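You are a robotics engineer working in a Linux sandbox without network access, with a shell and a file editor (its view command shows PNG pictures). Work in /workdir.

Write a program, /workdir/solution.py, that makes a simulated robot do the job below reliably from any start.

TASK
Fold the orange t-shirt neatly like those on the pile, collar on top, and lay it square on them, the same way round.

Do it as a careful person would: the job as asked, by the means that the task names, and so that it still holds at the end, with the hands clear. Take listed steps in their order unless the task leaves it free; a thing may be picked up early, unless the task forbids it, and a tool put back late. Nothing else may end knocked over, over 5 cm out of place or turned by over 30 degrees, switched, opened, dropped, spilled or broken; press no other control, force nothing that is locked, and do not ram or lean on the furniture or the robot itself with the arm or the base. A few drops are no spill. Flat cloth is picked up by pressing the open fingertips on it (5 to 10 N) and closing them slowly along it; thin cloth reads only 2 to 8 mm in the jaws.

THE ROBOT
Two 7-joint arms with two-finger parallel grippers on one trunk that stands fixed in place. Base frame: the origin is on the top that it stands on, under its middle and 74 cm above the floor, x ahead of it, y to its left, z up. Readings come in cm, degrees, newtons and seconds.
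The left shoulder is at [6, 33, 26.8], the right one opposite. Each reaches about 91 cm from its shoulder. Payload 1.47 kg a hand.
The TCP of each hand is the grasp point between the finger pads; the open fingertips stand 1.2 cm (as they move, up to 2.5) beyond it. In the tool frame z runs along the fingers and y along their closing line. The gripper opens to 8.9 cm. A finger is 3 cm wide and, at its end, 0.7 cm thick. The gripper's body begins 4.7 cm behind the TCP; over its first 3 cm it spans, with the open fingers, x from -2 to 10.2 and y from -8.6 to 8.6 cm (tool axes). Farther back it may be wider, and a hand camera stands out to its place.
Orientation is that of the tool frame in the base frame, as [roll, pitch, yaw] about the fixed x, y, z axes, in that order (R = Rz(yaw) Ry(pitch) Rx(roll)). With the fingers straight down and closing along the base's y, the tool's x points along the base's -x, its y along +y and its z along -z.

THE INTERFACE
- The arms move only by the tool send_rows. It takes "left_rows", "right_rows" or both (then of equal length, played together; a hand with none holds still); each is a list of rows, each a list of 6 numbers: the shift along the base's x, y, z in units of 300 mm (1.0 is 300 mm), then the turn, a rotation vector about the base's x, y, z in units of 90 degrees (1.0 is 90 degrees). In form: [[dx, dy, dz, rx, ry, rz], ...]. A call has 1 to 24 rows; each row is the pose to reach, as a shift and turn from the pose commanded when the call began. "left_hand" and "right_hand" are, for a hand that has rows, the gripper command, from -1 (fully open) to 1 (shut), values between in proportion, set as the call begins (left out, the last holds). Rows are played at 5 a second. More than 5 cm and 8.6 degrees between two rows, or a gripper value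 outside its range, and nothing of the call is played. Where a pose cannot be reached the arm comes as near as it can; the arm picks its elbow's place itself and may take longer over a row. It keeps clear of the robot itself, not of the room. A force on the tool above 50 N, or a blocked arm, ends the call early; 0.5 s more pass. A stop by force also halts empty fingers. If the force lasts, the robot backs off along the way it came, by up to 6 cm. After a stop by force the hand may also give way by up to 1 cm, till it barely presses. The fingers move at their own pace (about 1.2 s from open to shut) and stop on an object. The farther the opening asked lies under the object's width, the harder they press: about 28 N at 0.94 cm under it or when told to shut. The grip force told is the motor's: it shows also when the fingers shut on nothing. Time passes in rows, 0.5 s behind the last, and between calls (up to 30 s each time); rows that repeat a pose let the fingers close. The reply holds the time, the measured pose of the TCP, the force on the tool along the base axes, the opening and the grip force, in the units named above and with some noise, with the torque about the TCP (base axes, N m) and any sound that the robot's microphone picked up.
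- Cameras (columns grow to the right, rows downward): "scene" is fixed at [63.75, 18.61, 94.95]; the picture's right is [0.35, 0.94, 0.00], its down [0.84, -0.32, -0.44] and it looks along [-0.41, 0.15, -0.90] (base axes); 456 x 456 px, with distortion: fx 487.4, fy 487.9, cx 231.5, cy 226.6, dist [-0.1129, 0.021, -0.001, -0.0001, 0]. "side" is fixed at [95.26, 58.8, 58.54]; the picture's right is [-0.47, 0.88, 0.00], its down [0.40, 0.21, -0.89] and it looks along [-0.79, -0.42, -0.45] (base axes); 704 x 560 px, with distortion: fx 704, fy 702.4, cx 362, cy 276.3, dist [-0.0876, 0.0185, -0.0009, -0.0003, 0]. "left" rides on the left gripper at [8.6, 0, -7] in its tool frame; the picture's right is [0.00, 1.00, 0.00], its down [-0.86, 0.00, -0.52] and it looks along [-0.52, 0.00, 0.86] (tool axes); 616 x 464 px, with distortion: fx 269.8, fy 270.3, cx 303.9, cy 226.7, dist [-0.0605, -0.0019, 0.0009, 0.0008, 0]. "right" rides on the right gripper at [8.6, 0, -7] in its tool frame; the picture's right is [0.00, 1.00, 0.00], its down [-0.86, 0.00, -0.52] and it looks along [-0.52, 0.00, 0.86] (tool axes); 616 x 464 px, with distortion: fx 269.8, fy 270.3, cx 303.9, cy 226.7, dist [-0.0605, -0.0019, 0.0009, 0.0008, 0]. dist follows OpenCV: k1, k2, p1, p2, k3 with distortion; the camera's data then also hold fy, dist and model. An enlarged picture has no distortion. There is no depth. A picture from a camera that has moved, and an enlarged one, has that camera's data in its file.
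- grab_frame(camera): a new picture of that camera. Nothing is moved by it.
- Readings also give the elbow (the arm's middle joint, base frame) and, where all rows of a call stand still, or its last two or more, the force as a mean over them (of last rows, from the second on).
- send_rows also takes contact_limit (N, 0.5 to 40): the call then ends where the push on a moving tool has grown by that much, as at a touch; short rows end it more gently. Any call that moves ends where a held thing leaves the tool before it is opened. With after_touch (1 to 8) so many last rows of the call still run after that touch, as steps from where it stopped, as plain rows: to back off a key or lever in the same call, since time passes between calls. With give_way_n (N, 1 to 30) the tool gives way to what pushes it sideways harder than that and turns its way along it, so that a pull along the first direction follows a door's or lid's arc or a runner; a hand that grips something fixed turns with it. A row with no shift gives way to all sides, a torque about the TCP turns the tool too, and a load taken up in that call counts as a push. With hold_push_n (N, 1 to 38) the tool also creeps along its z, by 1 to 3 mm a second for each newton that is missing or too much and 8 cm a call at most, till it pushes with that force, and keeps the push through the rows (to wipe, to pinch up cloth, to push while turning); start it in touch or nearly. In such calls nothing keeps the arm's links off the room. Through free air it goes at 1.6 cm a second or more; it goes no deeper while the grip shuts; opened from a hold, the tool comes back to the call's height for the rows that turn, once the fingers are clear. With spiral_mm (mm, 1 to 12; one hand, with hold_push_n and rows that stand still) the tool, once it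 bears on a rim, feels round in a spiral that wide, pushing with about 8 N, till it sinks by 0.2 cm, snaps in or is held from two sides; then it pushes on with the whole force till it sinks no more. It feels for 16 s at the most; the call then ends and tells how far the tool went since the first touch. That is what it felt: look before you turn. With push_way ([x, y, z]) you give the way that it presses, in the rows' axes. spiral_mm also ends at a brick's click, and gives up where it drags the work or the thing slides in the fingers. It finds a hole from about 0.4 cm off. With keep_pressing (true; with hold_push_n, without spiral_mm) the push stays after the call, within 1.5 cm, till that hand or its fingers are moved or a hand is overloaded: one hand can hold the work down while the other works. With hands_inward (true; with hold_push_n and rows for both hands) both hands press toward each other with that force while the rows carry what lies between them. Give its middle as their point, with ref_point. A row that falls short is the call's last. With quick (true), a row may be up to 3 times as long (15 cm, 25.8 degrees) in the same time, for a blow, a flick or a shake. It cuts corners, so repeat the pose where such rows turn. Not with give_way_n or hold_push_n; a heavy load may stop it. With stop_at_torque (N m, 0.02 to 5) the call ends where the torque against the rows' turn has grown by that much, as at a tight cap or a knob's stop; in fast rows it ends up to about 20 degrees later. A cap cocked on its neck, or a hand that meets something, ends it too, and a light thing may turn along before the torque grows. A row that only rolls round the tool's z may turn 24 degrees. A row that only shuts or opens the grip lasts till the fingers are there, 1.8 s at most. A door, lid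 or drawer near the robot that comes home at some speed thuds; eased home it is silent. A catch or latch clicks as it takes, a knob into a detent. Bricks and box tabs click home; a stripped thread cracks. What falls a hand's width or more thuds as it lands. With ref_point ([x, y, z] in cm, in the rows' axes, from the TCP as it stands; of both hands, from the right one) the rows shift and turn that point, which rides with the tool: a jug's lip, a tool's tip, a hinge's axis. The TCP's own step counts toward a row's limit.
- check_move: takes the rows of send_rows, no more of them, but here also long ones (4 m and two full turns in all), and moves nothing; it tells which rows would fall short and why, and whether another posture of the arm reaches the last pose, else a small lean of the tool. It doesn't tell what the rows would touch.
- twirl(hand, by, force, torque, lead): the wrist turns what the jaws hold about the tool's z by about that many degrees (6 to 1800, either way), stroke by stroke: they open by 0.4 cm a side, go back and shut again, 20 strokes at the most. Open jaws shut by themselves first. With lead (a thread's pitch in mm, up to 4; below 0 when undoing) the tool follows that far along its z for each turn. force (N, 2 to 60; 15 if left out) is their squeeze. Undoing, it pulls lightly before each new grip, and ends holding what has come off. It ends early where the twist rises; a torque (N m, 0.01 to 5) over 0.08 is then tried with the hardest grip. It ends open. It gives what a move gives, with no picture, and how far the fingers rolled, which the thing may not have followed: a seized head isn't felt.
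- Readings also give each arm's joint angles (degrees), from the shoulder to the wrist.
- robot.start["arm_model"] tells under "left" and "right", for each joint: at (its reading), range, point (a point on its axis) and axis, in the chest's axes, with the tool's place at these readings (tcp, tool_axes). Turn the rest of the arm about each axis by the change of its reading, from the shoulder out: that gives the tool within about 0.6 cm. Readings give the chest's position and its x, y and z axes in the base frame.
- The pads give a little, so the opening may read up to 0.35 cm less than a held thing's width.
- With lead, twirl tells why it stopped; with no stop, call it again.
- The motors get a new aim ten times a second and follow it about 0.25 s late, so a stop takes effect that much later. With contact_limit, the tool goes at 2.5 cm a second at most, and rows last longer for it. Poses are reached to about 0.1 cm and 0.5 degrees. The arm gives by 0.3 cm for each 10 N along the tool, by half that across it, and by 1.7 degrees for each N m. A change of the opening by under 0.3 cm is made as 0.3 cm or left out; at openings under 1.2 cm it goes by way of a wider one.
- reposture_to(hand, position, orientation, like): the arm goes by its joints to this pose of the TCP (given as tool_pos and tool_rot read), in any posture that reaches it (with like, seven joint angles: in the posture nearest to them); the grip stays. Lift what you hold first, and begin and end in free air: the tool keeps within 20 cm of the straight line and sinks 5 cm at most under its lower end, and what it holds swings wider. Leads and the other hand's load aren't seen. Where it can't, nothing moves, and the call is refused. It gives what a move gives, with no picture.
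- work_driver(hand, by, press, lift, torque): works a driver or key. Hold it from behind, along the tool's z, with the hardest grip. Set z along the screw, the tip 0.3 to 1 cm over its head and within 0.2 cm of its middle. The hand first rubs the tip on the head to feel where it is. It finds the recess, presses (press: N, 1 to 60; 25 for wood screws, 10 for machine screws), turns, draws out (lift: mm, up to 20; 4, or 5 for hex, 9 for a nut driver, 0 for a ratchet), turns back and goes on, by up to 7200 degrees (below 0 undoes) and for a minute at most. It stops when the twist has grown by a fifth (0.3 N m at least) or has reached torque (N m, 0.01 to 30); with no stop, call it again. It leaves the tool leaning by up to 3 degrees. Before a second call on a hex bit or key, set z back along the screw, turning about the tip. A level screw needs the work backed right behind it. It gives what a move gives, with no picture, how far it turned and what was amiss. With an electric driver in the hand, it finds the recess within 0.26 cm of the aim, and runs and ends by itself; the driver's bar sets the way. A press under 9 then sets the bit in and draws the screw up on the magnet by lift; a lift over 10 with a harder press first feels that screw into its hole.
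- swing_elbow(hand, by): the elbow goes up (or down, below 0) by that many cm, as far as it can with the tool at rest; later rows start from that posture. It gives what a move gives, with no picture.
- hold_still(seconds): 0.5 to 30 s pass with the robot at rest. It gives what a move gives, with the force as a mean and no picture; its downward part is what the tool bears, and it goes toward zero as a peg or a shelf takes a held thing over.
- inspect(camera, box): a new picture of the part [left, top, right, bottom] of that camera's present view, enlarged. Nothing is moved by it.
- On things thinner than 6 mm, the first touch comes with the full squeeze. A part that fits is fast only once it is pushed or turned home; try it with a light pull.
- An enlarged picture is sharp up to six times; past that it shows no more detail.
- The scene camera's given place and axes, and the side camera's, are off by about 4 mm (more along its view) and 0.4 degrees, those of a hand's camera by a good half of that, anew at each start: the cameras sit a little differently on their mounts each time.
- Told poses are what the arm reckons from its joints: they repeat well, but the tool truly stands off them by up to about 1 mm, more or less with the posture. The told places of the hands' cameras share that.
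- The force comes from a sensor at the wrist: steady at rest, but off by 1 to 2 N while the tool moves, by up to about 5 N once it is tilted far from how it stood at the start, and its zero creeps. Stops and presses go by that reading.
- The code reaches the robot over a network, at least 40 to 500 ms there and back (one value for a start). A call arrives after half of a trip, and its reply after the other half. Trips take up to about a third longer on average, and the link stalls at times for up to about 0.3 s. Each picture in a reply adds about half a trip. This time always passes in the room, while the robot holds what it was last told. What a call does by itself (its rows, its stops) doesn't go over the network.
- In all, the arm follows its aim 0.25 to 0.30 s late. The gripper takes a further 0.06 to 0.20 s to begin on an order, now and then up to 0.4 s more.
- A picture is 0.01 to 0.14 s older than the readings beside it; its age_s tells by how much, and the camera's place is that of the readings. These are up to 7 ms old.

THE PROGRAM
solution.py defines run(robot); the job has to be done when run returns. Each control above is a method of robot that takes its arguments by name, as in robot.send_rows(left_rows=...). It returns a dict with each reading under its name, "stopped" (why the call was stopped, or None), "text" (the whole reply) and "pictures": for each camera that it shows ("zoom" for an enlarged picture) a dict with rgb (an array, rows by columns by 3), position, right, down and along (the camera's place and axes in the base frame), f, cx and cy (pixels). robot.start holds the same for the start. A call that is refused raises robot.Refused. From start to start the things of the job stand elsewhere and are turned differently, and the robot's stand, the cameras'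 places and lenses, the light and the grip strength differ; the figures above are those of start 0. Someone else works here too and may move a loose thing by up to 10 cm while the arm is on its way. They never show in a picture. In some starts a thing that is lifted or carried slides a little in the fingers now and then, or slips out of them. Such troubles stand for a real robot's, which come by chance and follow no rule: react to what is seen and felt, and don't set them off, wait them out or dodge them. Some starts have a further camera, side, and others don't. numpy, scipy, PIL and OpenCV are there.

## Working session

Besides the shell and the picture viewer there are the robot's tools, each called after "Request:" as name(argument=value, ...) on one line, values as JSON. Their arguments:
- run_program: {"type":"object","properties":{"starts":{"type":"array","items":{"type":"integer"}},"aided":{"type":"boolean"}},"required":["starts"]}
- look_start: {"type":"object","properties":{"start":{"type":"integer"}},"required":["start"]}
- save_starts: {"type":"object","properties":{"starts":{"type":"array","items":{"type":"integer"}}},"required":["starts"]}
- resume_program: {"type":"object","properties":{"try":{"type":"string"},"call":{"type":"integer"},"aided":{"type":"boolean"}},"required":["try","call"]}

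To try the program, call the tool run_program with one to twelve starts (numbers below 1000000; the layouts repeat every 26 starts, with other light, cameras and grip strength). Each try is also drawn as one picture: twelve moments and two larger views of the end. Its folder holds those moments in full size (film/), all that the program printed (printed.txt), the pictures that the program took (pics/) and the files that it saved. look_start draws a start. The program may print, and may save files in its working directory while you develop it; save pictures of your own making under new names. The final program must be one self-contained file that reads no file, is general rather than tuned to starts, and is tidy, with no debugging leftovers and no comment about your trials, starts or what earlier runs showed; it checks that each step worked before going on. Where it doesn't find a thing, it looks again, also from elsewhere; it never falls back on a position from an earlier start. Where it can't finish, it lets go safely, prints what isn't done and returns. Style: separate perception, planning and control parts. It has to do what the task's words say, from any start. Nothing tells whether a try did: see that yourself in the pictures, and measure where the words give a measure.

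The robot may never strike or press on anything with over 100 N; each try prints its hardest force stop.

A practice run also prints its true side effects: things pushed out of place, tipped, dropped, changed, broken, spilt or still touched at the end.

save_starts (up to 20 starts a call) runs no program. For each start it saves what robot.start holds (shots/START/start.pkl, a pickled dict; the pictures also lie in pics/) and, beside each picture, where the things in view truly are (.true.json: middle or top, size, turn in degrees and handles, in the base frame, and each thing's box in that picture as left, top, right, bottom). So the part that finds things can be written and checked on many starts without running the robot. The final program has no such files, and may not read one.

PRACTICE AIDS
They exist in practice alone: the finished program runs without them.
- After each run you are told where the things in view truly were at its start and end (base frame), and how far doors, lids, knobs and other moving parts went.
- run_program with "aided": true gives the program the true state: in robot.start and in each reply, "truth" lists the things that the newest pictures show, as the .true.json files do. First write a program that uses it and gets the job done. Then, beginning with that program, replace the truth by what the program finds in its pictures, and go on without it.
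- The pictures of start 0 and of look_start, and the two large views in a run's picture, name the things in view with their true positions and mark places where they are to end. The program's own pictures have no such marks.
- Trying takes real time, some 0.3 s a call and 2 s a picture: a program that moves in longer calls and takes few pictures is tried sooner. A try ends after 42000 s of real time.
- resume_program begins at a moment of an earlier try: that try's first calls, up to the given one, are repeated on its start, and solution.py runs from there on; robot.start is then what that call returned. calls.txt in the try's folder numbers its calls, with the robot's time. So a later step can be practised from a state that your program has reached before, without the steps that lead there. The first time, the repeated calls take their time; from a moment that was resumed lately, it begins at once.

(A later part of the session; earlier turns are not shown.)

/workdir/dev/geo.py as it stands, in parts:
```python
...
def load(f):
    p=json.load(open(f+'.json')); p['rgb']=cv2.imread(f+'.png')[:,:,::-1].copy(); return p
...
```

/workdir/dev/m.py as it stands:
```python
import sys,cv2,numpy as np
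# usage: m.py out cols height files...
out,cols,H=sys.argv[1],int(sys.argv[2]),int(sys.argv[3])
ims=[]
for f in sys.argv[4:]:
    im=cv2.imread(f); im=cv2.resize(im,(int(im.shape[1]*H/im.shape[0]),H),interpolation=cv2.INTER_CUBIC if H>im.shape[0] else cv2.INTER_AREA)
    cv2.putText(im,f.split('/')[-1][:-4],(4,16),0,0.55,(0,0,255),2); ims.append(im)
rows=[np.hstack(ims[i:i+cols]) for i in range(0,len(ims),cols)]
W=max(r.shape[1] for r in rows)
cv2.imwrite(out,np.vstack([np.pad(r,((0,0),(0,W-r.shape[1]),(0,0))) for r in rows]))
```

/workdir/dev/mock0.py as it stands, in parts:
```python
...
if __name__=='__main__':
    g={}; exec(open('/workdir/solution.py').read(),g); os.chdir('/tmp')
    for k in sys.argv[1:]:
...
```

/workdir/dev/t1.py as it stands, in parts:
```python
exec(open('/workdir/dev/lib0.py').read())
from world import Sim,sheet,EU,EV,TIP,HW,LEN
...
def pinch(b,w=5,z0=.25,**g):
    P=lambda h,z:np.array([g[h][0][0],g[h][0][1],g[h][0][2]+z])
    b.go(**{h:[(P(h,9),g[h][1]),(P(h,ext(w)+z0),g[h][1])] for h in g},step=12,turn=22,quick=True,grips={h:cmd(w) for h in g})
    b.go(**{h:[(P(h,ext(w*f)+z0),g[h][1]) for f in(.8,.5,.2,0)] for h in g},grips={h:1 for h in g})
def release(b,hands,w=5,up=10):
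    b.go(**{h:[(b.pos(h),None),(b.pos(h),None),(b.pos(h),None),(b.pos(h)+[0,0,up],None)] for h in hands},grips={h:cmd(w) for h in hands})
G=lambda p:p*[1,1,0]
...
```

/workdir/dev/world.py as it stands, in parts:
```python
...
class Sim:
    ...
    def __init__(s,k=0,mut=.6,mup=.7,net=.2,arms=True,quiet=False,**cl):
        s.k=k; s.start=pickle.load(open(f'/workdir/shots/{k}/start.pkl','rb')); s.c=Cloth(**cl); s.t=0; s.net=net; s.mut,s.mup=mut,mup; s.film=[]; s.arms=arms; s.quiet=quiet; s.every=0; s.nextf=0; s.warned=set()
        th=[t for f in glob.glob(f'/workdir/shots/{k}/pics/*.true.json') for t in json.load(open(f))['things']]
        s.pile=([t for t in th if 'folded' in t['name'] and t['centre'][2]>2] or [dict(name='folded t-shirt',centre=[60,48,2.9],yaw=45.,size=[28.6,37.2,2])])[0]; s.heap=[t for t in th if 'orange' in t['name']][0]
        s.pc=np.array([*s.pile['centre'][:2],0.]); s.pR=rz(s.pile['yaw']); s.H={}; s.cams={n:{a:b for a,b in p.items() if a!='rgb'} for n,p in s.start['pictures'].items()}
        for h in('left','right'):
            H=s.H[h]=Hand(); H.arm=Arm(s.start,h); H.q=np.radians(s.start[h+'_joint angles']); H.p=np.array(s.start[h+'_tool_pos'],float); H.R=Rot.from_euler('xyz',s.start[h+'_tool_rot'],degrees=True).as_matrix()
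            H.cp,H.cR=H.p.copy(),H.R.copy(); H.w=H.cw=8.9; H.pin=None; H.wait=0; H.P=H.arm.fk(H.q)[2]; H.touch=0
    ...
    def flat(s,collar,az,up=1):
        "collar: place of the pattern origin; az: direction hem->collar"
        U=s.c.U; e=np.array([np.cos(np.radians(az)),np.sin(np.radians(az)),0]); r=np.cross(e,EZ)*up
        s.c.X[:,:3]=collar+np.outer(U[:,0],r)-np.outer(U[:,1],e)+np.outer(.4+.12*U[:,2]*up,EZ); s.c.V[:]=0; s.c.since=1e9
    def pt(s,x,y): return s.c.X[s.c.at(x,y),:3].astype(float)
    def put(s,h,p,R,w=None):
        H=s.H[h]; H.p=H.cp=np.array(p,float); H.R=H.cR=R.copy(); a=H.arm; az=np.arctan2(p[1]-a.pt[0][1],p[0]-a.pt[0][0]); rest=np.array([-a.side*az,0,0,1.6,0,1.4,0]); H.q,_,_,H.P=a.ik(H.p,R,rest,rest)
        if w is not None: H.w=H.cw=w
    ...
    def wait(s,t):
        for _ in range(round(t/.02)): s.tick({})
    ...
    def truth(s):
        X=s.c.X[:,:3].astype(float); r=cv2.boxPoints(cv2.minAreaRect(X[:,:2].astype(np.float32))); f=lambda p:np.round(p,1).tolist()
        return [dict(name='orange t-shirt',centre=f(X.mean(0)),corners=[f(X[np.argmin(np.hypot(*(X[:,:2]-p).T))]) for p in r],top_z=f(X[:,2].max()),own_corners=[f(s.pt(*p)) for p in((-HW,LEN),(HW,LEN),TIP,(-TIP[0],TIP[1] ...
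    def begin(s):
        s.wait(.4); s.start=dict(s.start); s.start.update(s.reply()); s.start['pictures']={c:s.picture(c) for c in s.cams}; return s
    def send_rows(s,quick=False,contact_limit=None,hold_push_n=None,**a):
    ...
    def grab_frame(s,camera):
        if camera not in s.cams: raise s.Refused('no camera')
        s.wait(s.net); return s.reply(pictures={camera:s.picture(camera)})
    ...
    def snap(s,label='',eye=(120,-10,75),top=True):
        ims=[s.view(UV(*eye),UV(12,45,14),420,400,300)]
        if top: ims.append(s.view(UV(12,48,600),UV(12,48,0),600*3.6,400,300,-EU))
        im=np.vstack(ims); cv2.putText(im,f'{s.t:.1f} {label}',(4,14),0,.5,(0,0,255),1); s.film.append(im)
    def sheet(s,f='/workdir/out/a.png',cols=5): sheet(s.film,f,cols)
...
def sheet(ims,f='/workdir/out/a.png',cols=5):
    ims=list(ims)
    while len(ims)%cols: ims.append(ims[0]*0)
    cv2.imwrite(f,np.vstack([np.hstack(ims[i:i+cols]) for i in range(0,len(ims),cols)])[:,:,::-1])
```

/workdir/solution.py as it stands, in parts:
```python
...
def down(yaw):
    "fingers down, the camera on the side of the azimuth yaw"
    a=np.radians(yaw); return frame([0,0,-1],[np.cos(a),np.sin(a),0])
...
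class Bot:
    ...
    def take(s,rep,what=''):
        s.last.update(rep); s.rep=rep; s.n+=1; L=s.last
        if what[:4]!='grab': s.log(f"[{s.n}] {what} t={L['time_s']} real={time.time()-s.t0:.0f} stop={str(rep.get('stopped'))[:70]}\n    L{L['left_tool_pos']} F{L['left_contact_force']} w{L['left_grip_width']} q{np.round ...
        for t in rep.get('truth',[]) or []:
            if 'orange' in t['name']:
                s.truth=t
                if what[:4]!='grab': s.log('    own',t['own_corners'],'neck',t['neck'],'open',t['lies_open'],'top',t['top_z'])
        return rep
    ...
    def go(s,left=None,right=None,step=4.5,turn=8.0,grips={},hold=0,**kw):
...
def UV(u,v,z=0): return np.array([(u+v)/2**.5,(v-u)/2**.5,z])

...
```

View /workdir/out/a.png

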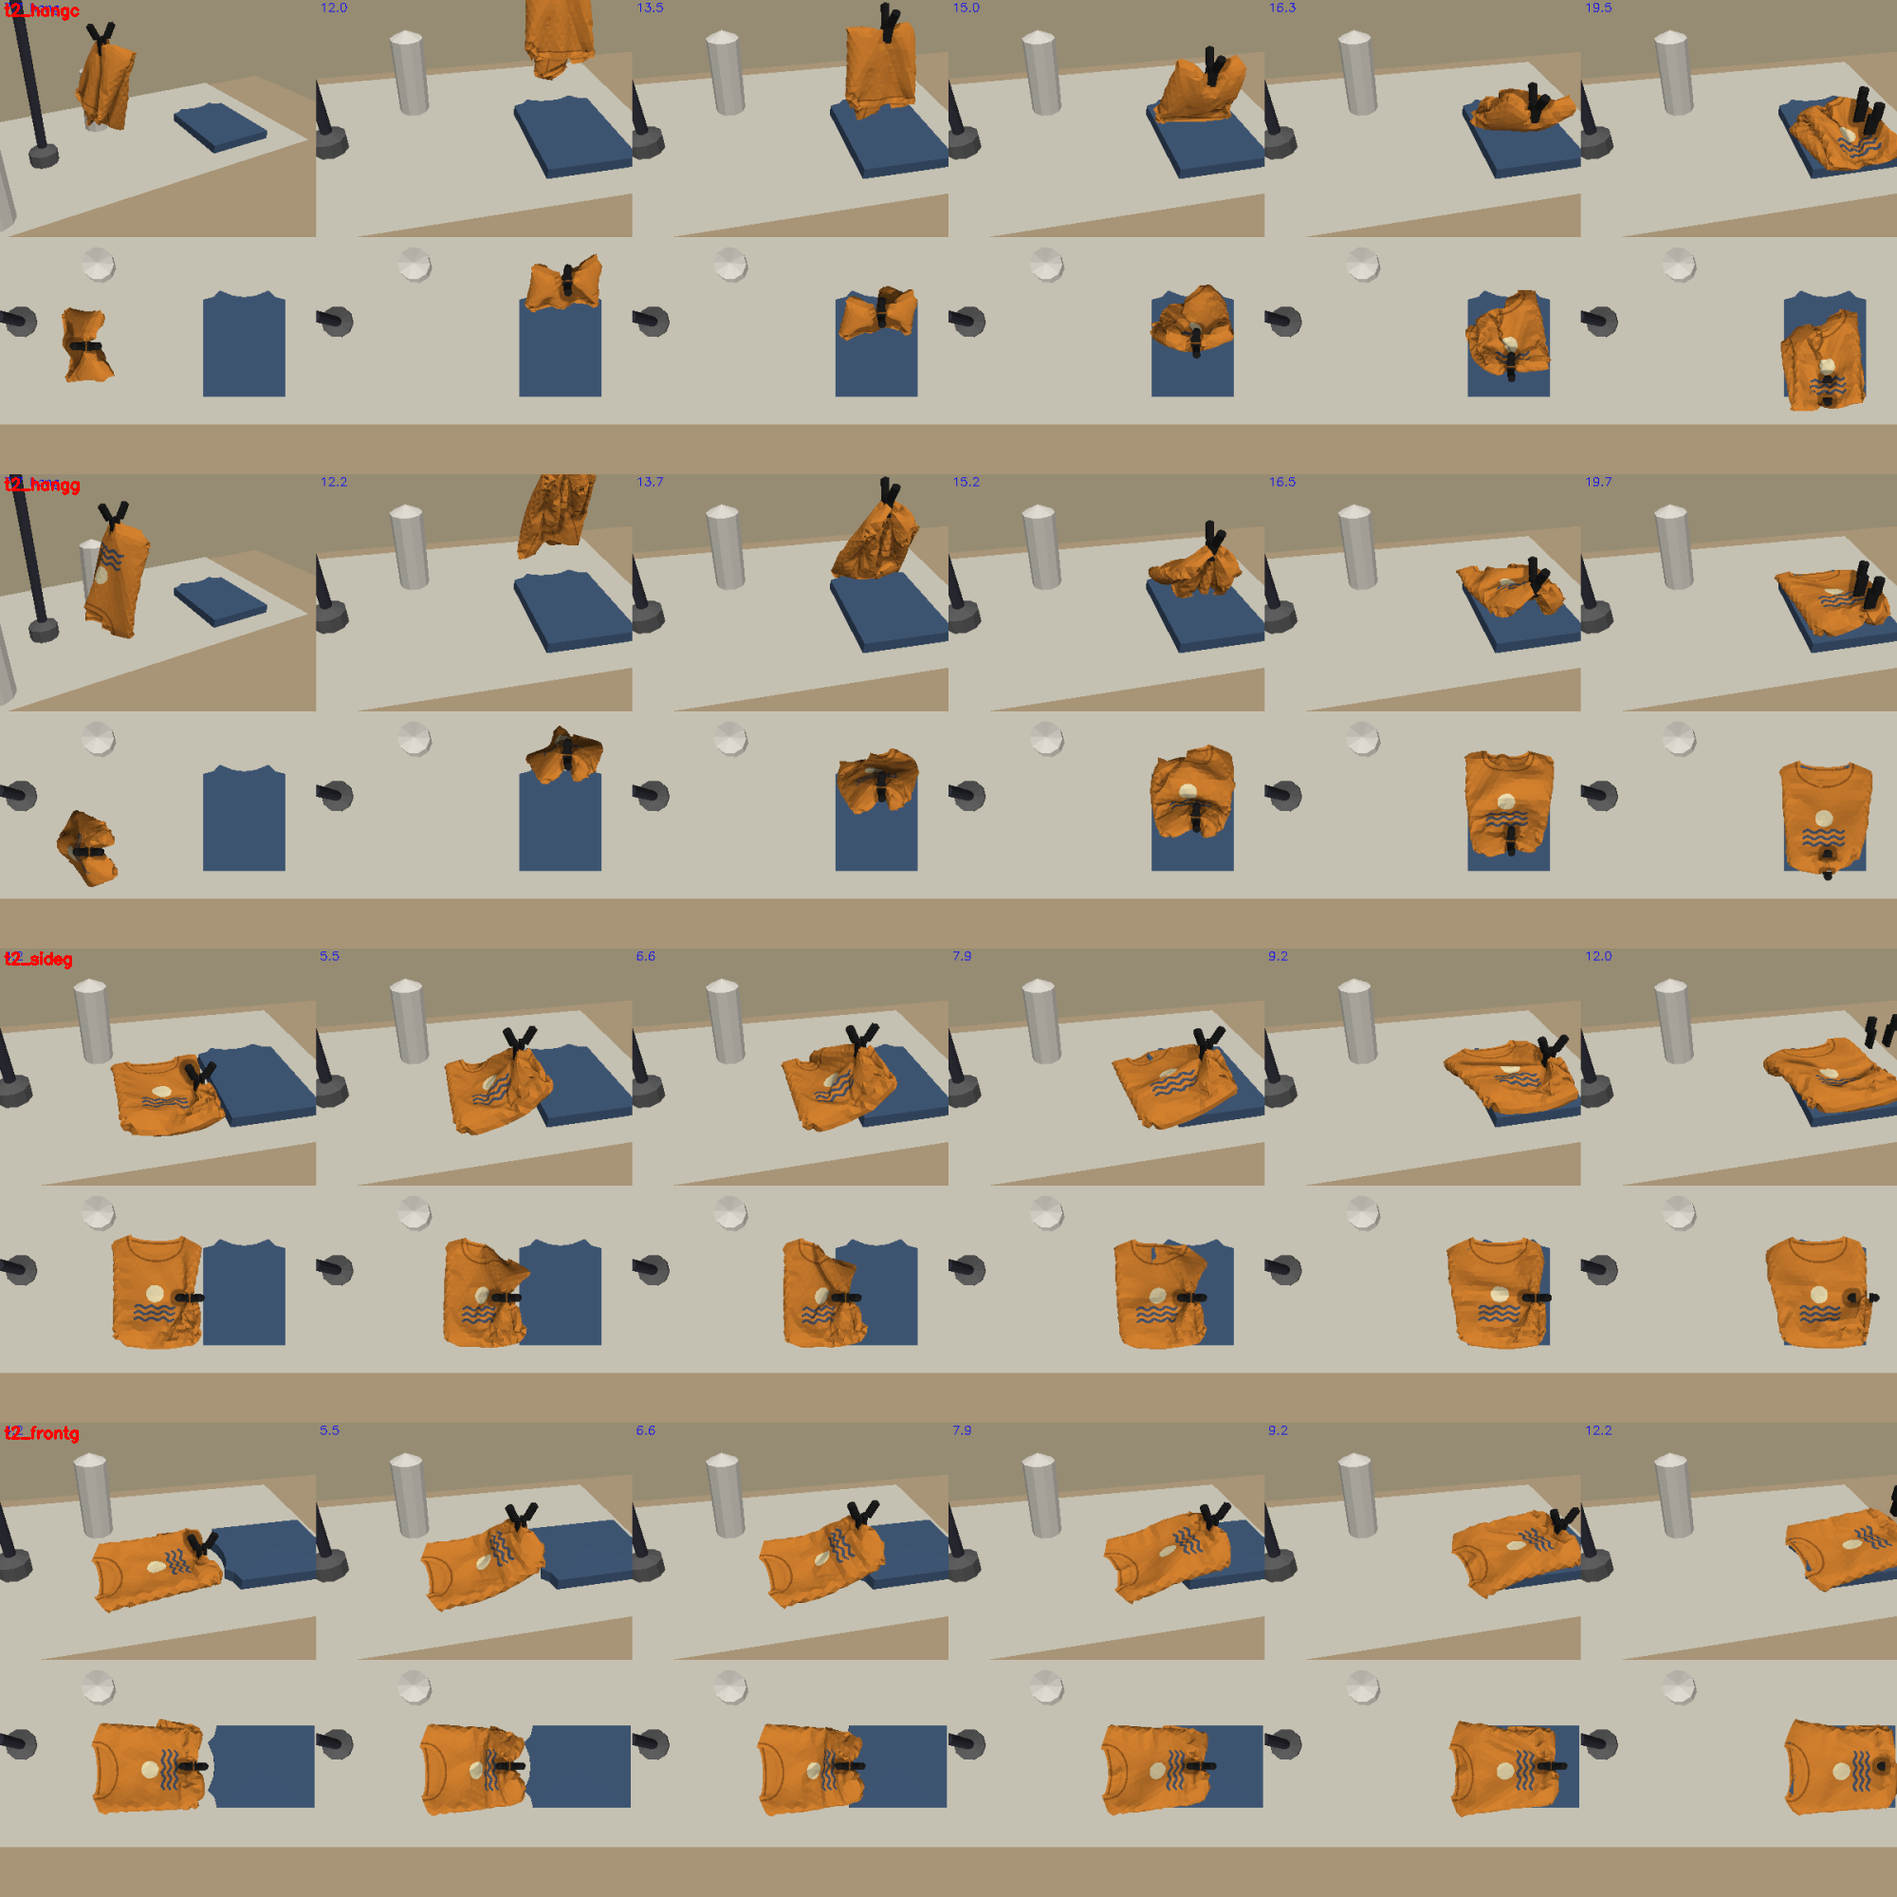

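```bash
cd /workdir; python3 dev/m.py out/a.png 4 480 runs/005_start0/pics/038_zoom.png runs/005_start3/pics/041_zoom.png runs/005_start25/pics/034_zoom.png $(ls runs/005_start5/pics/*zoom.png | tail -1) runs/005_start0/pics/004_left.png runs/005_start0/pics/025_left.png runs/005_start25/pics/009_right.png runs/005_start25/pics/013_right.png; python3 - <<'E'
import cv2,glob
ims=[]
for f,(x,y) in (('runs/005_start3/pics/036_left.png',(235,215)),('runs/005_start25/pics/029_left.png',(238,205))):
    im=cv2.imread(f); ims.append(cv2.resize(im[y-60:y+60,x-60:x+60],(600,600),interpolation=cv2.INTER_CUBIC))
import numpy as np
cv2.imwrite('out/b.png',np.hstack(ims))
E
```

```text
(no output)
```

View /workdir/out/a.png

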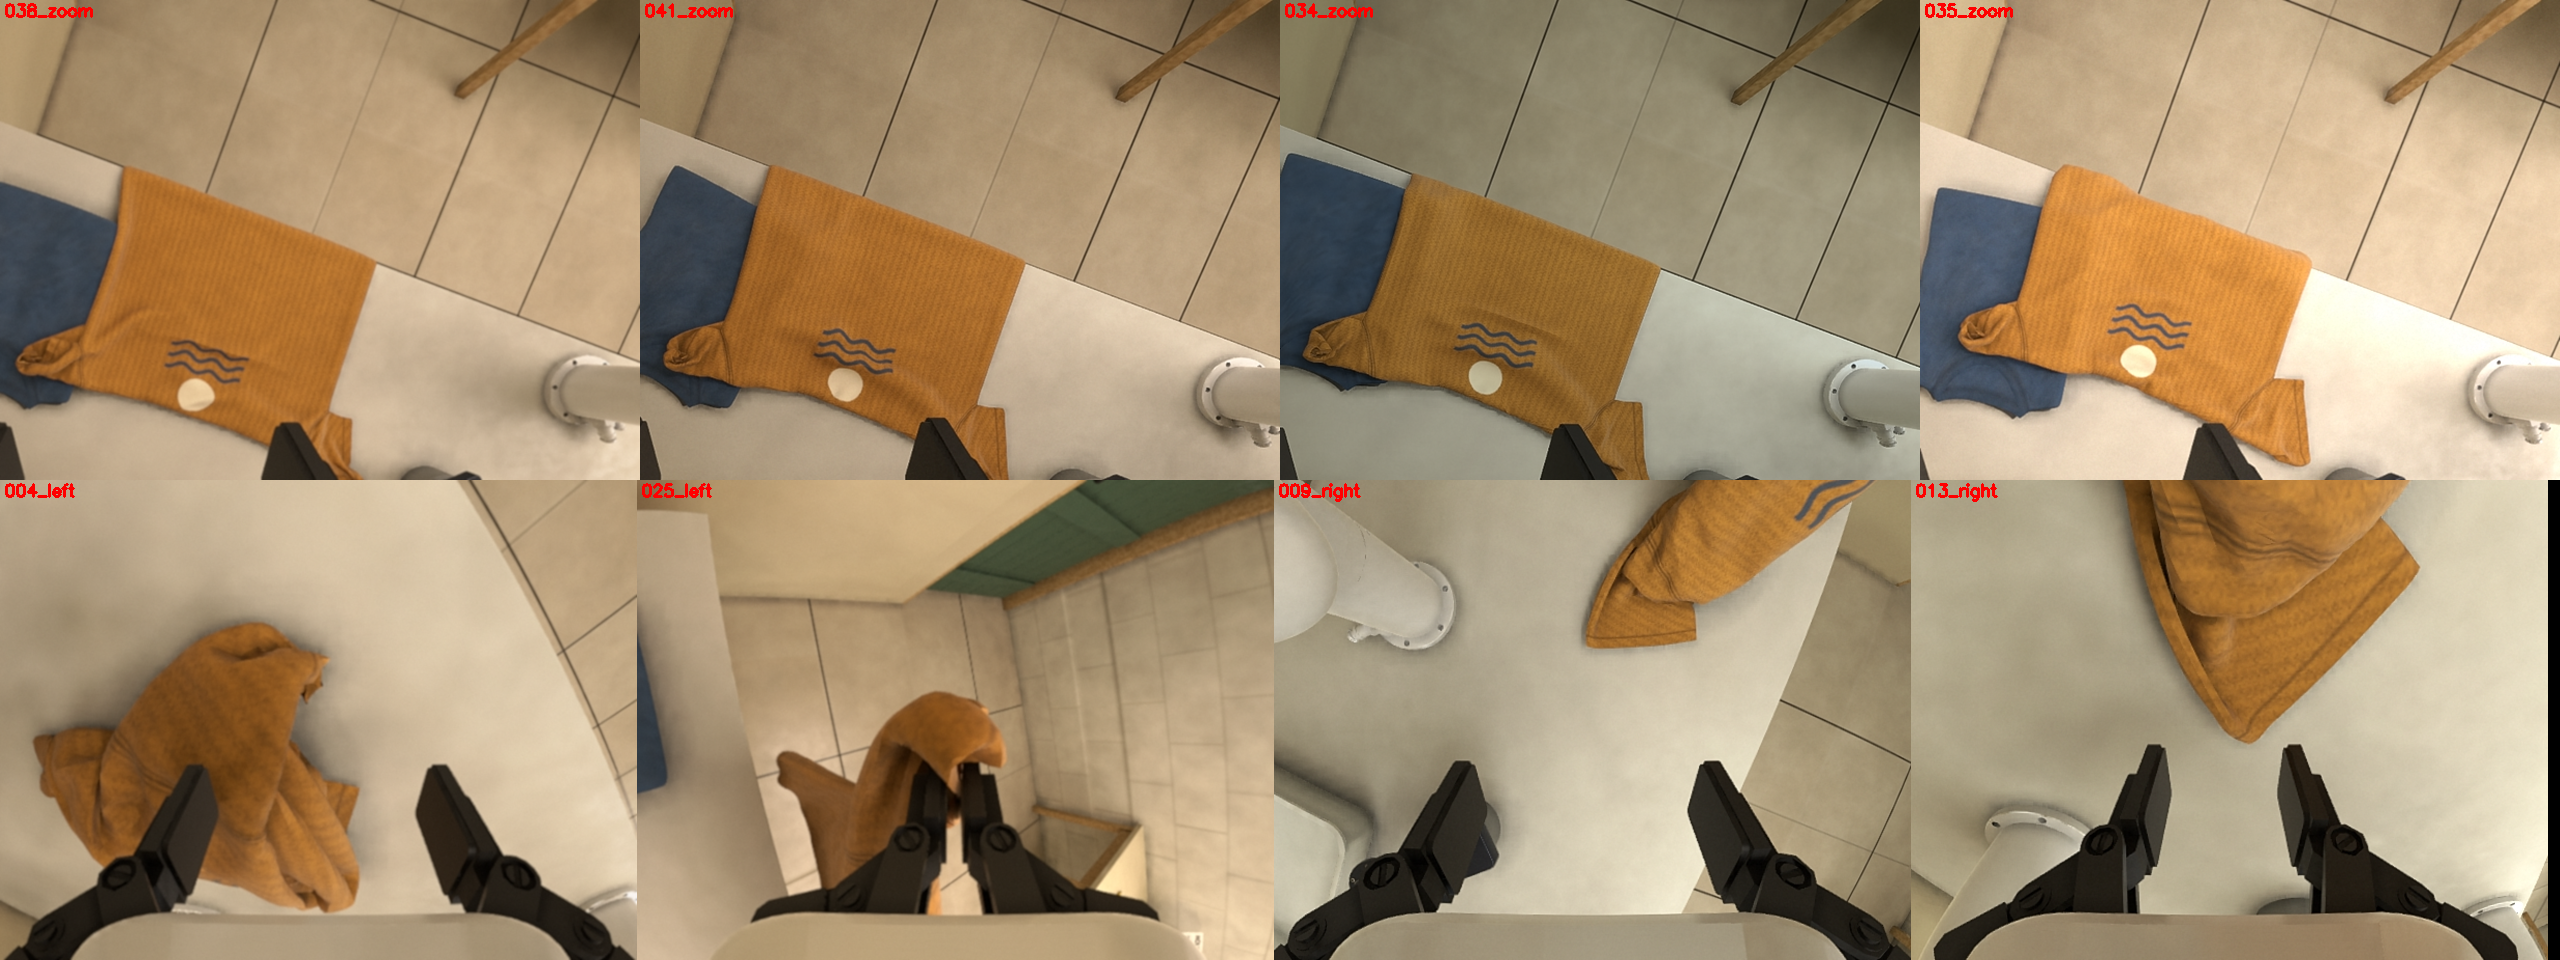

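```bash
cd /workdir; cat > dev/lib1.py <<'E'
import time
import numpy as np, cv2
from scipy.spatial.transform import Rotation as Rot

S2=2**.5
TAB=np.array([[1,1,0],[-1,1,0],[0,0,S2]])/S2      # columns: u, v, z in the base frame
HANDS=('left','right')
def V(*a): return np.array(a,float)
def unit(v): v=np.asarray(v,float); return v/(np.linalg.norm(v)+1e-9)
def wrap(a): return (a+180)%360-180
def azim(d): return float(np.degrees(np.arctan2(d[1],d[0])))
def hvec(a): return V(np.cos(np.radians(a)),np.sin(np.radians(a)),0)
def at(p,z): return V(p[0],p[1],z)
def cmd(w): return float(np.clip(1-2*w/8.9,-1,1))
def ext(w): return 2.5-1.3*(w/8.9)**2
def orient(yaw,lean):
    "lean: horizontal vector, degrees; the fingers point that way"
    x=hvec(yaw); D=np.stack([x,np.cross([0,0,-1.],x),[0,0,-1.]],1)
    return Rot.from_rotvec(np.radians([lean[1],-lean[0],0])).as_matrix()@D
def split(R):
    z=R[:,2]; lean=unit(z[:2])*np.degrees(np.arccos(np.clip(-z[2],-1,1)))
    return azim(Rot.from_rotvec(np.radians([-lean[1],lean[0],0])).as_matrix()@R[:,0]),lean
class Bot:
    "everything in table axes (u, v, z)"
    def __init__(s,robot):
        s.r=robot; s.last=dict(robot.start); s.n=0; s.t0=time.time(); s.T={}; s.note(robot.start)
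        s.sh={h:TAB.T@(np.array(robot.start['arm_model'][h]['point'][1])+robot.start['chest position']) for h in HANDS}
        s.aim={h:s.measured(h) for h in HANDS}
    def note(s,rep):
        for t in rep.get('truth',[]) or []:
            if 'orange' in t['name']: s.T['shirt']=t
            elif t['centre'][2]>2: s.T['pile']=t
    def log(s,*a):
        with open('log.txt','a') as f: print(*a,file=f)
    def take(s,rep,what=''):
        s.last.update(rep); s.n+=1; L=s.last; s.note(rep); r=lambda x:np.round(x,1).tolist()
        if what[:4]=='grab': s.log(f'[{s.n}] {what}'); return rep
        s.log(f"[{s.n}] {what} t={L['time_s']} real={time.time()-s.t0:.0f} stop={str(rep.get('stopped'))[:150]}")
        for h in HANDS: s.log(f"    {h[0]} {r(s.pos(h))} off {r(np.linalg.norm(s.pos(h)-s.aim[h][:3]))} F{r(s.force(h))} w{s.width(h)} q{np.round(L[h+'_joint angles']).astype(int).tolist()} el{np.round(TAB.T@L[h+'_elbow']).astype(int).tolist()}")
        t=s.T.get('shirt')
        if t: s.log('    own',r(np.array(t['own_corners'])@TAB),'neck',r(np.array(t['neck'])@TAB),'top',t['top_z'],'box',r((np.array(t['corners'])@TAB)[:,:2]))
        return rep
    def pos(s,h): return TAB.T@s.last[h+'_tool_pos']
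    def rot(s,h): return TAB.T@Rot.from_euler('xyz',s.last[h+'_tool_rot'],degrees=True).as_matrix()
    def force(s,h): return TAB.T@s.last[h+'_contact_force']
    def width(s,h): return s.last[h+'_grip_width']
    def radial(s,h,p): return azim(p[:2]-s.sh[h][:2])
    def near_yaw(s,h,p,yaw): r=s.radial(h,p); return r+wrap(yaw-r)
    def ridge_yaw(s,h,p,ridge): r=s.radial(h,p); return r+(ridge-r+90)%180-90
    def measured(s,h): y,l=split(s.rot(h)); p=s.pos(h); return np.r_[p,s.near_yaw(h,p,y),l]
    def pose(s,h,p,yaw=None,lean=(0,0)):
        p=np.asarray(p,float); return np.r_[p,s.aim[h][3] if yaw is None else s.near_yaw(h,p,yaw),lean[:2]]
    def stretch(s,h,p,R):
        F=p-24.7*R[:,2]-s.sh[h]; a=F@R[:,2]; return np.hypot(a,np.sqrt(max(F@F-a*a,0))-7.6)
    def fit(s,h,g):
        out=unit(g[:2]-s.sh[h][:2]); lo,hi=0,75
        ok=lambda t:s.stretch(h,g[:3],orient(g[3],g[4:]+out*t))<=62
        if ok(0): return g[:3],orient(g[3],g[4:])
        for _ in range(8):
            m=(lo+hi)/2; lo,hi=(lo,m) if ok(m) else (m,hi)
        return g[:3],orient(g[3],g[4:]+out*hi)
    def move(s,*legs,grips={},what='',**kw):
        "leg: (goals by hand, cm a row) or a number of rows at rest"
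        hands=[h for h in HANDS if h in grips or any(h in l[0] for l in legs if not isinstance(l,int))]
        cur={h:s.aim[h] for h in hands}; rows=[]
        for l in legs:
            if isinstance(l,int): rows+=[cur]*l; continue
            tg={h:l[0].get(h,cur[h]) for h in hands}
            n=max(1,int(np.ceil(max(max(np.linalg.norm(tg[h][:3]-cur[h][:3])/l[1],np.linalg.norm(tg[h][3:]-cur[h][3:])/22) for h in hands)-.05)))
            rows+=[{h:cur[h]+(tg[h]-cur[h])*k/n for h in hands} for k in range(1,n+1)]; cur=tg
        base={h:s.fit(h,s.aim[h]) for h in hands}; seq=[]; prev=({h:s.aim[h] for h in hands},base)
        def add(g,depth=0):
            nonlocal prev
            f={h:s.fit(h,g[h]) for h in hands}
            if depth<4 and any(np.degrees(Rot.from_matrix(f[h][1]@prev[1][h][1].T).magnitude())>25 for h in hands):
                add({h:(g[h]+prev[0][h])/2 for h in hands},depth+1); add(g,depth+1)
            else: prev=(g,f); seq.append(prev)
        for g in rows: add(g)
        i=0
        while i<len(seq):
            j=min(len(seq),i+24); rv=lambda f,h:Rot.from_matrix(f[h][1]@base[h][1].T).as_rotvec()
            while j>i+1 and any(np.linalg.norm(rv(f,h))>3.0 for h in hands for g,f in seq[i:j]): j-=1
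            a={h+'_rows':[[*map(float,TAB@(f[h][0]-base[h][0])/30),*map(float,TAB@rv(f,h)/(np.pi/2))] for g,f in seq[i:j]] for h in hands}
            a.update({h+'_hand':cmd(w) for h,w in grips.items()})
            rep=s.r.send_rows(**a,quick=True,**kw); s.aim.update(seq[j-1][0]); base=seq[j-1][1]; s.take(rep,what); i=j
            if rep['stopped'] or any(np.linalg.norm(s.pos(h)-s.aim[h][:3])>1.5 for h in hands):
                for h in hands: s.aim[h]=s.measured(h)
                return False
        return True
    def grab(s,*cams):
        out=[]
        for c in cams:
            if c in s.r.start['pictures']:
                p=dict(s.take(s.r.grab_frame(camera=c),'grab '+c)['pictures'][c]); p['name']=c; p['state']=dict(s.last); out.append(p)
        return out
    def eye(s,h,target,height,yaw,tilt=17):
        "pose whose camera stands above the target"
        lean=hvec(yaw)[:2]*tilt; R=orient(yaw,lean); return s.pose(h,at(target,height)-R@V(8.6,0,-7),yaw,lean)
    def press(s,pts,w=5,via=()):
        "pts: hand -> (point on the surface, ridge azimuth or exact pose yaw)"
        g={h:s.pose(h,p+V(0,0,ext(w)),y) for h,(p,y) in pts.items()}; up=lambda d:{h:g[h]+V(0,0,d,0,0,0) for h in g}
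        f0={h:s.force(h)[2] for h in g}
        if not s.move(*via,(up(7),12),(up(1.5),6),(up(0),2),grips={h:w for h in g},what='press'): return False
        for _ in range(5):
            F={h:s.force(h)[2]-f0[h] for h in g}; d={h:0 if 3.5<F[h]<13 else -.55 if F[h]<1.2 else (F[h]-7)/30 for h in g}
            if not any(d.values()): break
            s.move(({h:s.aim[h]+V(0,0,d[h],0,0,0) for h in g},2),what='seat')
        return True
    def closing(s,hands,w=5):
        return [({h:s.aim[h]+V(0,0,(ext(w*f)-ext(w))*.85,0,0,0) for h in hands},9) for f in(.85,.55,.25,0,0)]
    def opening(s,hands,up=8):
        return [3,({h:s.aim[h]+V(0,0,up,0,0,0) for h in hands},8)]

def project(p,P):
    d=P@TAB.T-np.asarray(p['position']); z=d@np.asarray(p['along']); z=np.where(z>1,z,np.nan)
    x=d@np.asarray(p['right'])/z; y=d@np.asarray(p['down'])/z; k=p.get('dist')
    if k is not None:
        r2=x*x+y*y; r2=np.where(r2>3.0,np.nan,r2); g=1+k[0]*r2+k[1]*r2**2+k[4]*r2**3
        x,y=x*g+2*k[2]*x*y+k[3]*(r2+2*x*x),y*g+k[2]*(r2+2*y*y)+2*k[3]*x*y
    return np.nan_to_num(np.stack([p['f']*x+p['cx'],p.get('fy',p['f'])*y+p['cy']],-1),nan=-99).astype(np.float32)
def orange(rgb):
    r,g,b=cv2.split(cv2.GaussianBlur(rgb,(3,3),0).astype(np.float32))
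    return ((r-b)>.52*r)&(r>1.2*g)&(r>45)
U0,V0,PX=-35,-15,4
def cloth_outline(pics,z=1.0):
    U,W=np.meshgrid(np.arange(U0,48,1/PX),np.arange(V0,110,1/PX),indexing='ij'); P=np.stack([U,W,np.full_like(U,z)],-1); m=np.zeros(U.shape,np.uint8)
    for p in pics: q=project(p,P); m|=cv2.remap(orange(p['rgb']).astype(np.uint8),q[...,0],q[...,1],cv2.INTER_NEAREST)
    m=cv2.morphologyEx(m,cv2.MORPH_OPEN,np.ones((3,3),np.uint8))
    c=max(cv2.findContours(m,cv2.RETR_EXTERNAL,cv2.CHAIN_APPROX_NONE)[0],key=cv2.contourArea)[:,0,::-1]
    return c/PX+V(U0,V0)
E
cat > dev/e6.py <<'E'
KEYS={}
def own(b,i): return at(TAB.T@b.T['shirt']['own_corners'][i],0)
def neck(b): return at(TAB.T@b.T['shirt']['neck'],0)
class Pile:
    def __init__(s,t): s.c=at(TAB.T@t['centre'],0); s.ex=hvec(t['yaw']+45); s.up=hvec(t['yaw']+135)
    def inside(s,p): return min(14.3-abs((p-s.c)@s.ex),17.5-abs((p-s.c)@s.up))
    def z(s,p): return 3.9*float(np.clip((s.inside(p)+.7)/1.5,0,1))
def on(pile,p,t=.25): return at(p,pile.z(p)+t)
def unfold(b,pile):
    A=own(b,2); C=at(TAB.T@b.T['shirt']['centre'],0); rot=azim(A-C)-azim([48.1-34.5,15.4-21.6])
    pA=C+Rot.from_euler('z',rot,degrees=True).apply([11,-7.1,0]); P=b.pose
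    b.move(({'left':b.eye('left',V(12,58,0),56,20),'right':b.eye('right',V(16,12,0),50,100)},12),what='survey'); b.grab('left','right')
    b.press({'left':(at(pA,.45),rot)},6,via=[({'right':P('right',(30,10,36),100),'left':P('left',at(pA,25),rot)},12)])
    b.move(*b.closing(['left'],6),({'left':P('left',at(pA,22))},7),({'left':P('left',(38,66,45),70)},7),({'right':b.eye('right',V(16,28,0),42,100)},12),grips={'left':0},what='lift A')
    b.grab('right','side')
    B=own(b,3); ax=unit(neck(b)-B); pB=B+2.5*ax
    if not b.press({'right':(on(pile,pB),b.ridge_yaw('right',pB,azim(ax)))}): return False
    yR=b.aim['right'][3]; yR+=wrap(90-azim(ax))
    two=lambda u,z,v=14,sp=60:{'left':P('left',(u,v+sp,z),90),'right':P('right',(u,v,z),yR)}
    b.move(*b.closing(['right']),({'right':P('right',at(pB,25))},7),(two(12,62),7),2,grips={'right':0},what='hang'); b.grab('side','scene')
    b.move((two(16,54),4),(two(30,36),5),(two(38,13),5),what='lay hem')
    b.move(*b.opening(['left']),({'left':b.eye('left',V(14,26,0),42,0)},12),grips={'left':6},what='drop A'); b.grab('left','side')
    cB,cA=own(b,0),own(b,1); hem=unit(cA-cB); side=V(hem[1],-hem[0],0); pC=cB+3*hem+2*side
    if not b.press({'left':(on(pile,pC),b.ridge_yaw('left',pC,azim(side)))}): return False
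    H=min((V(u,v,0) for u in np.arange(6,23) for v in np.arange(66,90) if not -4<pile.inside(V(u,v,0))<4),key=lambda p:np.hypot((p[0]-22)*.7,p[1]-67))
    e=unit(H-V(22,H[1]-60,0)); n=V(e[1],-e[0],0); yL=b.aim['left'][3]+wrap(azim(e)+180-azim(side)); yL=b.ridge_yaw('left',H,yL) if abs(wrap(yL-b.radial('left',H)))>140 else yL
    cC=H+6.6*n; cT=H-50*e+19*n; b.log('H target',H,'yaws',yL,yR); yT=yR
    def sideB(back,z,dz,y): return {'left':P('left',cC-n*back+V(0,0,z+3),yL),'right':P('right',cT-n*(back+dz)+V(0,0,z+dz),y)}
    b.move(*b.closing(['left']),({'left':P('left',at(pC,22)),'right':P('right',(36,14,30))},7),(sideB(20,55,12,yT),7),2,grips={'left':0},what='hang side'); b.grab('side','scene')
    b.move((sideB(22,30,12,yT),6),(sideB(14,12,9,yT),4.5),(sideB(0,3.5,0,yT),4),what='lay side')
    b.move(*b.opening(HANDS),({'left':b.eye('left',H-10*e,42,60),'right':b.eye('right',H-50*e,42,90)},12),grips={h:6 for h in HANDS},what='release'); b.grab('left','right','side')
    return True
def fold_sides(b,pile,k):
    P=b.pose; cB,N=own(b,0),neck(b); c3=TAB.T@b.T['shirt']['own_corners'][0]
    d=cB-N; al=np.degrees(np.arcsin(np.clip(23.9/np.linalg.norm(d),0,1))); e=hvec(azim(d)+al); n=V(e[1],-e[0],0)
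    S=N+14.3*n+k['sy']*e; H=cB-n*(9.6+k['taper'])-1.8*e; b.log('S,H',S,H,'diag',np.linalg.norm(d))
    if not b.press({'left':(on(pile,H),b.ridge_yaw('left',H,azim(e))),'right':(on(pile,S),b.ridge_yaw('right',S,azim(e)))},k['w']): return False
    sp=np.linalg.norm(H-S)+.5; v=8; dz=pile.z(V(15,v+sp,0))*.7; tp=k['taper']
    two=lambda u,z,t=0:{'left':P('left',(u-t*tp,v+sp,z+dz-(1-t)*tp*0),90),'right':P('right',(u,v,z),90)}
    b.move(*b.closing(HANDS,k['w']),(two(20,20),6),(two(28,54),7),3,grips={h:0 for h in HANDS},what='hang line'); b.grab('side','scene')
    b.move((two(26,48),4),(two(6.5,28.5),4),1,(two(20,15,.5),4),(two(32.5,3.2,1),3.5),what='lay strip')
    b.move(*b.opening(HANDS),({'left':b.eye('left',V(20,54,0),46,60),'right':b.eye('right',V(20,24,0),46,90)},12),grips={h:4.5 for h in HANDS},what='release')
    return b.grab('left','right','side')[:2]
def box(c,e):
    (x,y),(w,h),a=cv2.minAreaRect(c.astype(np.float32)); a=azim(e)+(a-azim(e)+45)%90-45; e=hvec(a); n=V(e[1],-e[0],0)
    return e,n,c@e[:2],c@n[:2]
def fold_end(b,pile,pics,k):
    P=b.pose; c=cloth_outline(pics); e,n,t,x=box(c,V(0,1,0)); t0=t.min(); tf=t0+37
    m=np.abs(t-tf)<3; b.log('strip',azim(e),'length',np.ptp(t),'widths',[np.round([x[np.abs(t-t0-y)<2].min(),x[np.abs(t-t0-y)<2].max()],1).tolist() for y in(8,20,37,50,58)])
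    pl=e*tf+n*(x[m].min()+2); pr=e*tf+n*(x[m].max()-2); sp=np.linalg.norm(pl-pr); mid=(pl+pr)/2
    if not b.press({'left':(on(pile,pl,.55),b.ridge_yaw('left',pl,azim(n))),'right':(on(pile,pr,.55),azim(n)+180)},6): return False
    yl,yr=b.aim['left'][3],b.aim['right'][3]
    def two(p,z,turn=0): q=hvec(azim(n)+turn)*sp/2; return {'left':P('left',at(p-q,z),yl+turn),'right':P('right',at(p+q,z),yr+turn)}
    up=[*b.closing(HANDS,6),(two(mid-e*6,14),5)]; G={h:0 for h in HANDS}
    if k['end']=='low':
        b.move(*up,(two(mid-e*22,30),5),2,grips=G,what='hang fold'); b.grab('side','scene')
        b.move((two(mid-e*20,26),4),(two(mid+e*3,4),4),what='lay pack'); see=mid-e*15
    elif k['end']=='turn':
        a=azim(-pile.up)-azim(e); goal=pile.c-pile.up*16.5-pile.ex*31
        b.move(*up,(two(mid-e*14,43),6),(two(goal+pile.up*33,43,a),5),3,grips=G,what='hang fold'); b.grab('side','scene')
        b.move((two(goal+pile.up*33,37,a),4),(two(goal,4,a),4),what='lay pack'); see=goal+pile.up*16
    else:
        a=azim(-pile.up)-azim(e); goal=pile.c-pile.up*16.5; far=np.linalg.norm((goal-pile.ex*sp/2-b.sh['right'])[:2]); goal=goal-pile.ex*max(0,far-78)
        b.move(*up,(two(mid-e*22,30),5),2,grips=G,what='hang fold')
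        b.move((two(mid-e*20-n*4,26),4),(two(V(4,mid[1]+4,0),11),4),(two(V(0,goal[1]-14,0),13,a*.25),4),(two(V(8,goal[1]-3,0),12,a*.7),4),(two(goal+pile.up*8,10,a),4),(two(goal,8,a),3),what='drag pack'); see=goal+pile.up*16
    b.move(*b.opening(HANDS),({'left':b.eye('left',see,50,30 if k['end']!='low' else 0),'right':b.eye('right',V(24,16,0),46,90)},12),grips={h:5 for h in HANDS},what='release')
    return b.grab('left','right','side')[:1]
def carry(b,pile,pics,k):
    P=b.pose; c=cloth_outline(pics,2); w=8
    if k['carry']=='side':
        e,n,t,x=box(c,pile.ex); p=e*(t.max()-3)+n*((x.min()+x.max())/2+2); goal=pile.c+pile.ex*11.5-pile.up*2
    else:
        e,n,t,x=box(c,V(0,1,0)); p=e*(t.max()-3)+n*(x.min()+x.max())/2; goal=pile.c-pile.up*16
    b.log('pack',azim(e),np.ptp(t),np.ptp(x))
    if not b.press({'left':(on(pile,p,1.0),b.ridge_yaw('left',p,azim(n)))},w,via=[({'right':P('right',(30,8,36),100)},12)]): return
    y=b.aim['left'][3]; L=lambda q,z,turn=0:{'left':P('left',at(q,z),y+turn)}; a=azim(-pile.up)-azim(e); cl=b.closing(['left'],w); cl+=[1]; G={'left':0}
    if k['carry']=='side':
        b.move(*cl,(L(p+e*2,15),4),(L(p+e*12,15),4),grips=G,what='lift'); b.grab('side','scene'); b.move((L(goal-e*6,11),4),(L(goal,8),3),what='drag')
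    elif k['carry']=='hang':
        b.move(*cl,(L(p-e*8,18),5),(L(p-e*18,46),6),(L(goal+pile.up*35,46,a),5),3,grips=G,what='lift'); b.grab('side','scene')
        b.move((L(goal+pile.up*35,42,a),4),(L(goal,8,a),4),what='lay')
    else:
        q=goal+pile.up*34
        b.move(*cl,(L(p+e*3-n*3,13,15),4),(L(q-pile.ex*14,15,20),4),(L(q+pile.ex*4,14,a*.2),4),grips=G,what='lift'); b.grab('side','scene')
        b.move((L(q+pile.ex*8-pile.up*8,13,a*.7),4),(L(goal+pile.up*12+pile.ex*2,11,a),4),(L(goal,8,a),3),what='drag')
    b.move(*b.opening(['left']),({'left':b.eye('left',pile.c,50,50)},12),grips={'left':5},what='release'); b.grab('left','side')
PLANS={0:dict(end='low',carry='front',taper=1.5,w=5,sy=2),3:dict(end='turn',carry='side',taper=0,w=5,sy=2),5:dict(end='drag',carry=None,taper=1.5,w=6,sy=2),
       13:dict(end='low',carry='hang',taper=3,w=5,sy=1.5),16:dict(end='turn',carry='side',taper=3,w=4,sy=2),7:dict(end='drag',carry=None,taper=0,w=6,sy=2.5)}
def run(robot):
    b=Bot(robot); k=PLANS[min(KEYS,key=lambda s:abs(KEYS[s]-robot.start['left_tool_pos'][0]))]; k=getattr(robot,'plan',k)
    pile=Pile(PILES[min(KEYS,key=lambda s:abs(KEYS[s]-robot.start['left_tool_pos'][0]))] if not hasattr(robot,'pile') else robot.pile)
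    if not unfold(b,pile): return
    pics=fold_sides(b,pile,k)
    if pics: pics=fold_end(b,pile,pics,k)
    if pics and k['carry']: carry(b,pile,pics,k)
E
cat > dev/build6.py <<'E'
import pickle,json,glob,sys
ks=[0,3,5,13,16,7]
K={k:pickle.load(open(f'/workdir/shots/{k}/start.pkl','rb'))['left_tool_pos'][0] for k in ks}
P={k:[{a:t[a] for a in('centre','yaw')} for f in glob.glob(f'/workdir/shots/{k}/pics/*.true.json') for t in json.load(open(f))['things'] if 'folded' in t['name'] and t['centre'][2]>2][0] for k in ks}
open('/workdir/solution.py','w').write(open('/workdir/dev/lib1.py').read()+open('/workdir/dev/'+sys.argv[1]).read().replace('KEYS={}',f'KEYS={K}\nPILES={P}')); print(K)
E
python3 dev/build6.py e6.py
cat > dev/mkheap.py <<'E'
from t1 import *
import pickle
s=Sim(0,arms=False,c=1.8); s.pc+=300; s.flat(UV(-14,75),135); s.begin(); b=Bot(s); s.put('right',UV(30,-60,40),down(0))
pinch(b,left=(G(s.pt(33,12.5)),down(45)))
b.go(left=[(UV(5,75,60),None),(UV(2,62,76),None)],hold=10); s.snap()
b.go(left=[(UV(6,62,66),None),(UV(-4,66,45),None),(UV(4,72,24),None),(UV(20,74,4),None)],step=3); release(b,['left']); s.wait(2); s.snap(); s.sheet(cols=2)
pickle.dump(s.c.X,open('/workdir/dev/heap.pk','wb')); print(s.truth()[0])
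E
python3 dev/mkheap.py
```

```text
{0: 37.73, 3: 36.28, 5: 42.75, 13: 39.66, 16: 38.04, 7: 34.02}
{'name': 'orange t-shirt', 'centre': [48.3, 45.9, 4.6], 'corners': [[30.8, 43.8, 1.3], [44.0, 29.9, 2.1], [70.4, 42.7, 0.1], [54.0, 59.9, 3.2]], 'top_z': 15.8, 'own_corners': [[42.7, 34.7, 0.1], [52.4, 39.1, 4.4], [68.1, 42.9, 0.1], [52.7, 43.5, 0.1]], 'lies_open': 0, 'neck': [50.5, 54.7, 0.1]}
```

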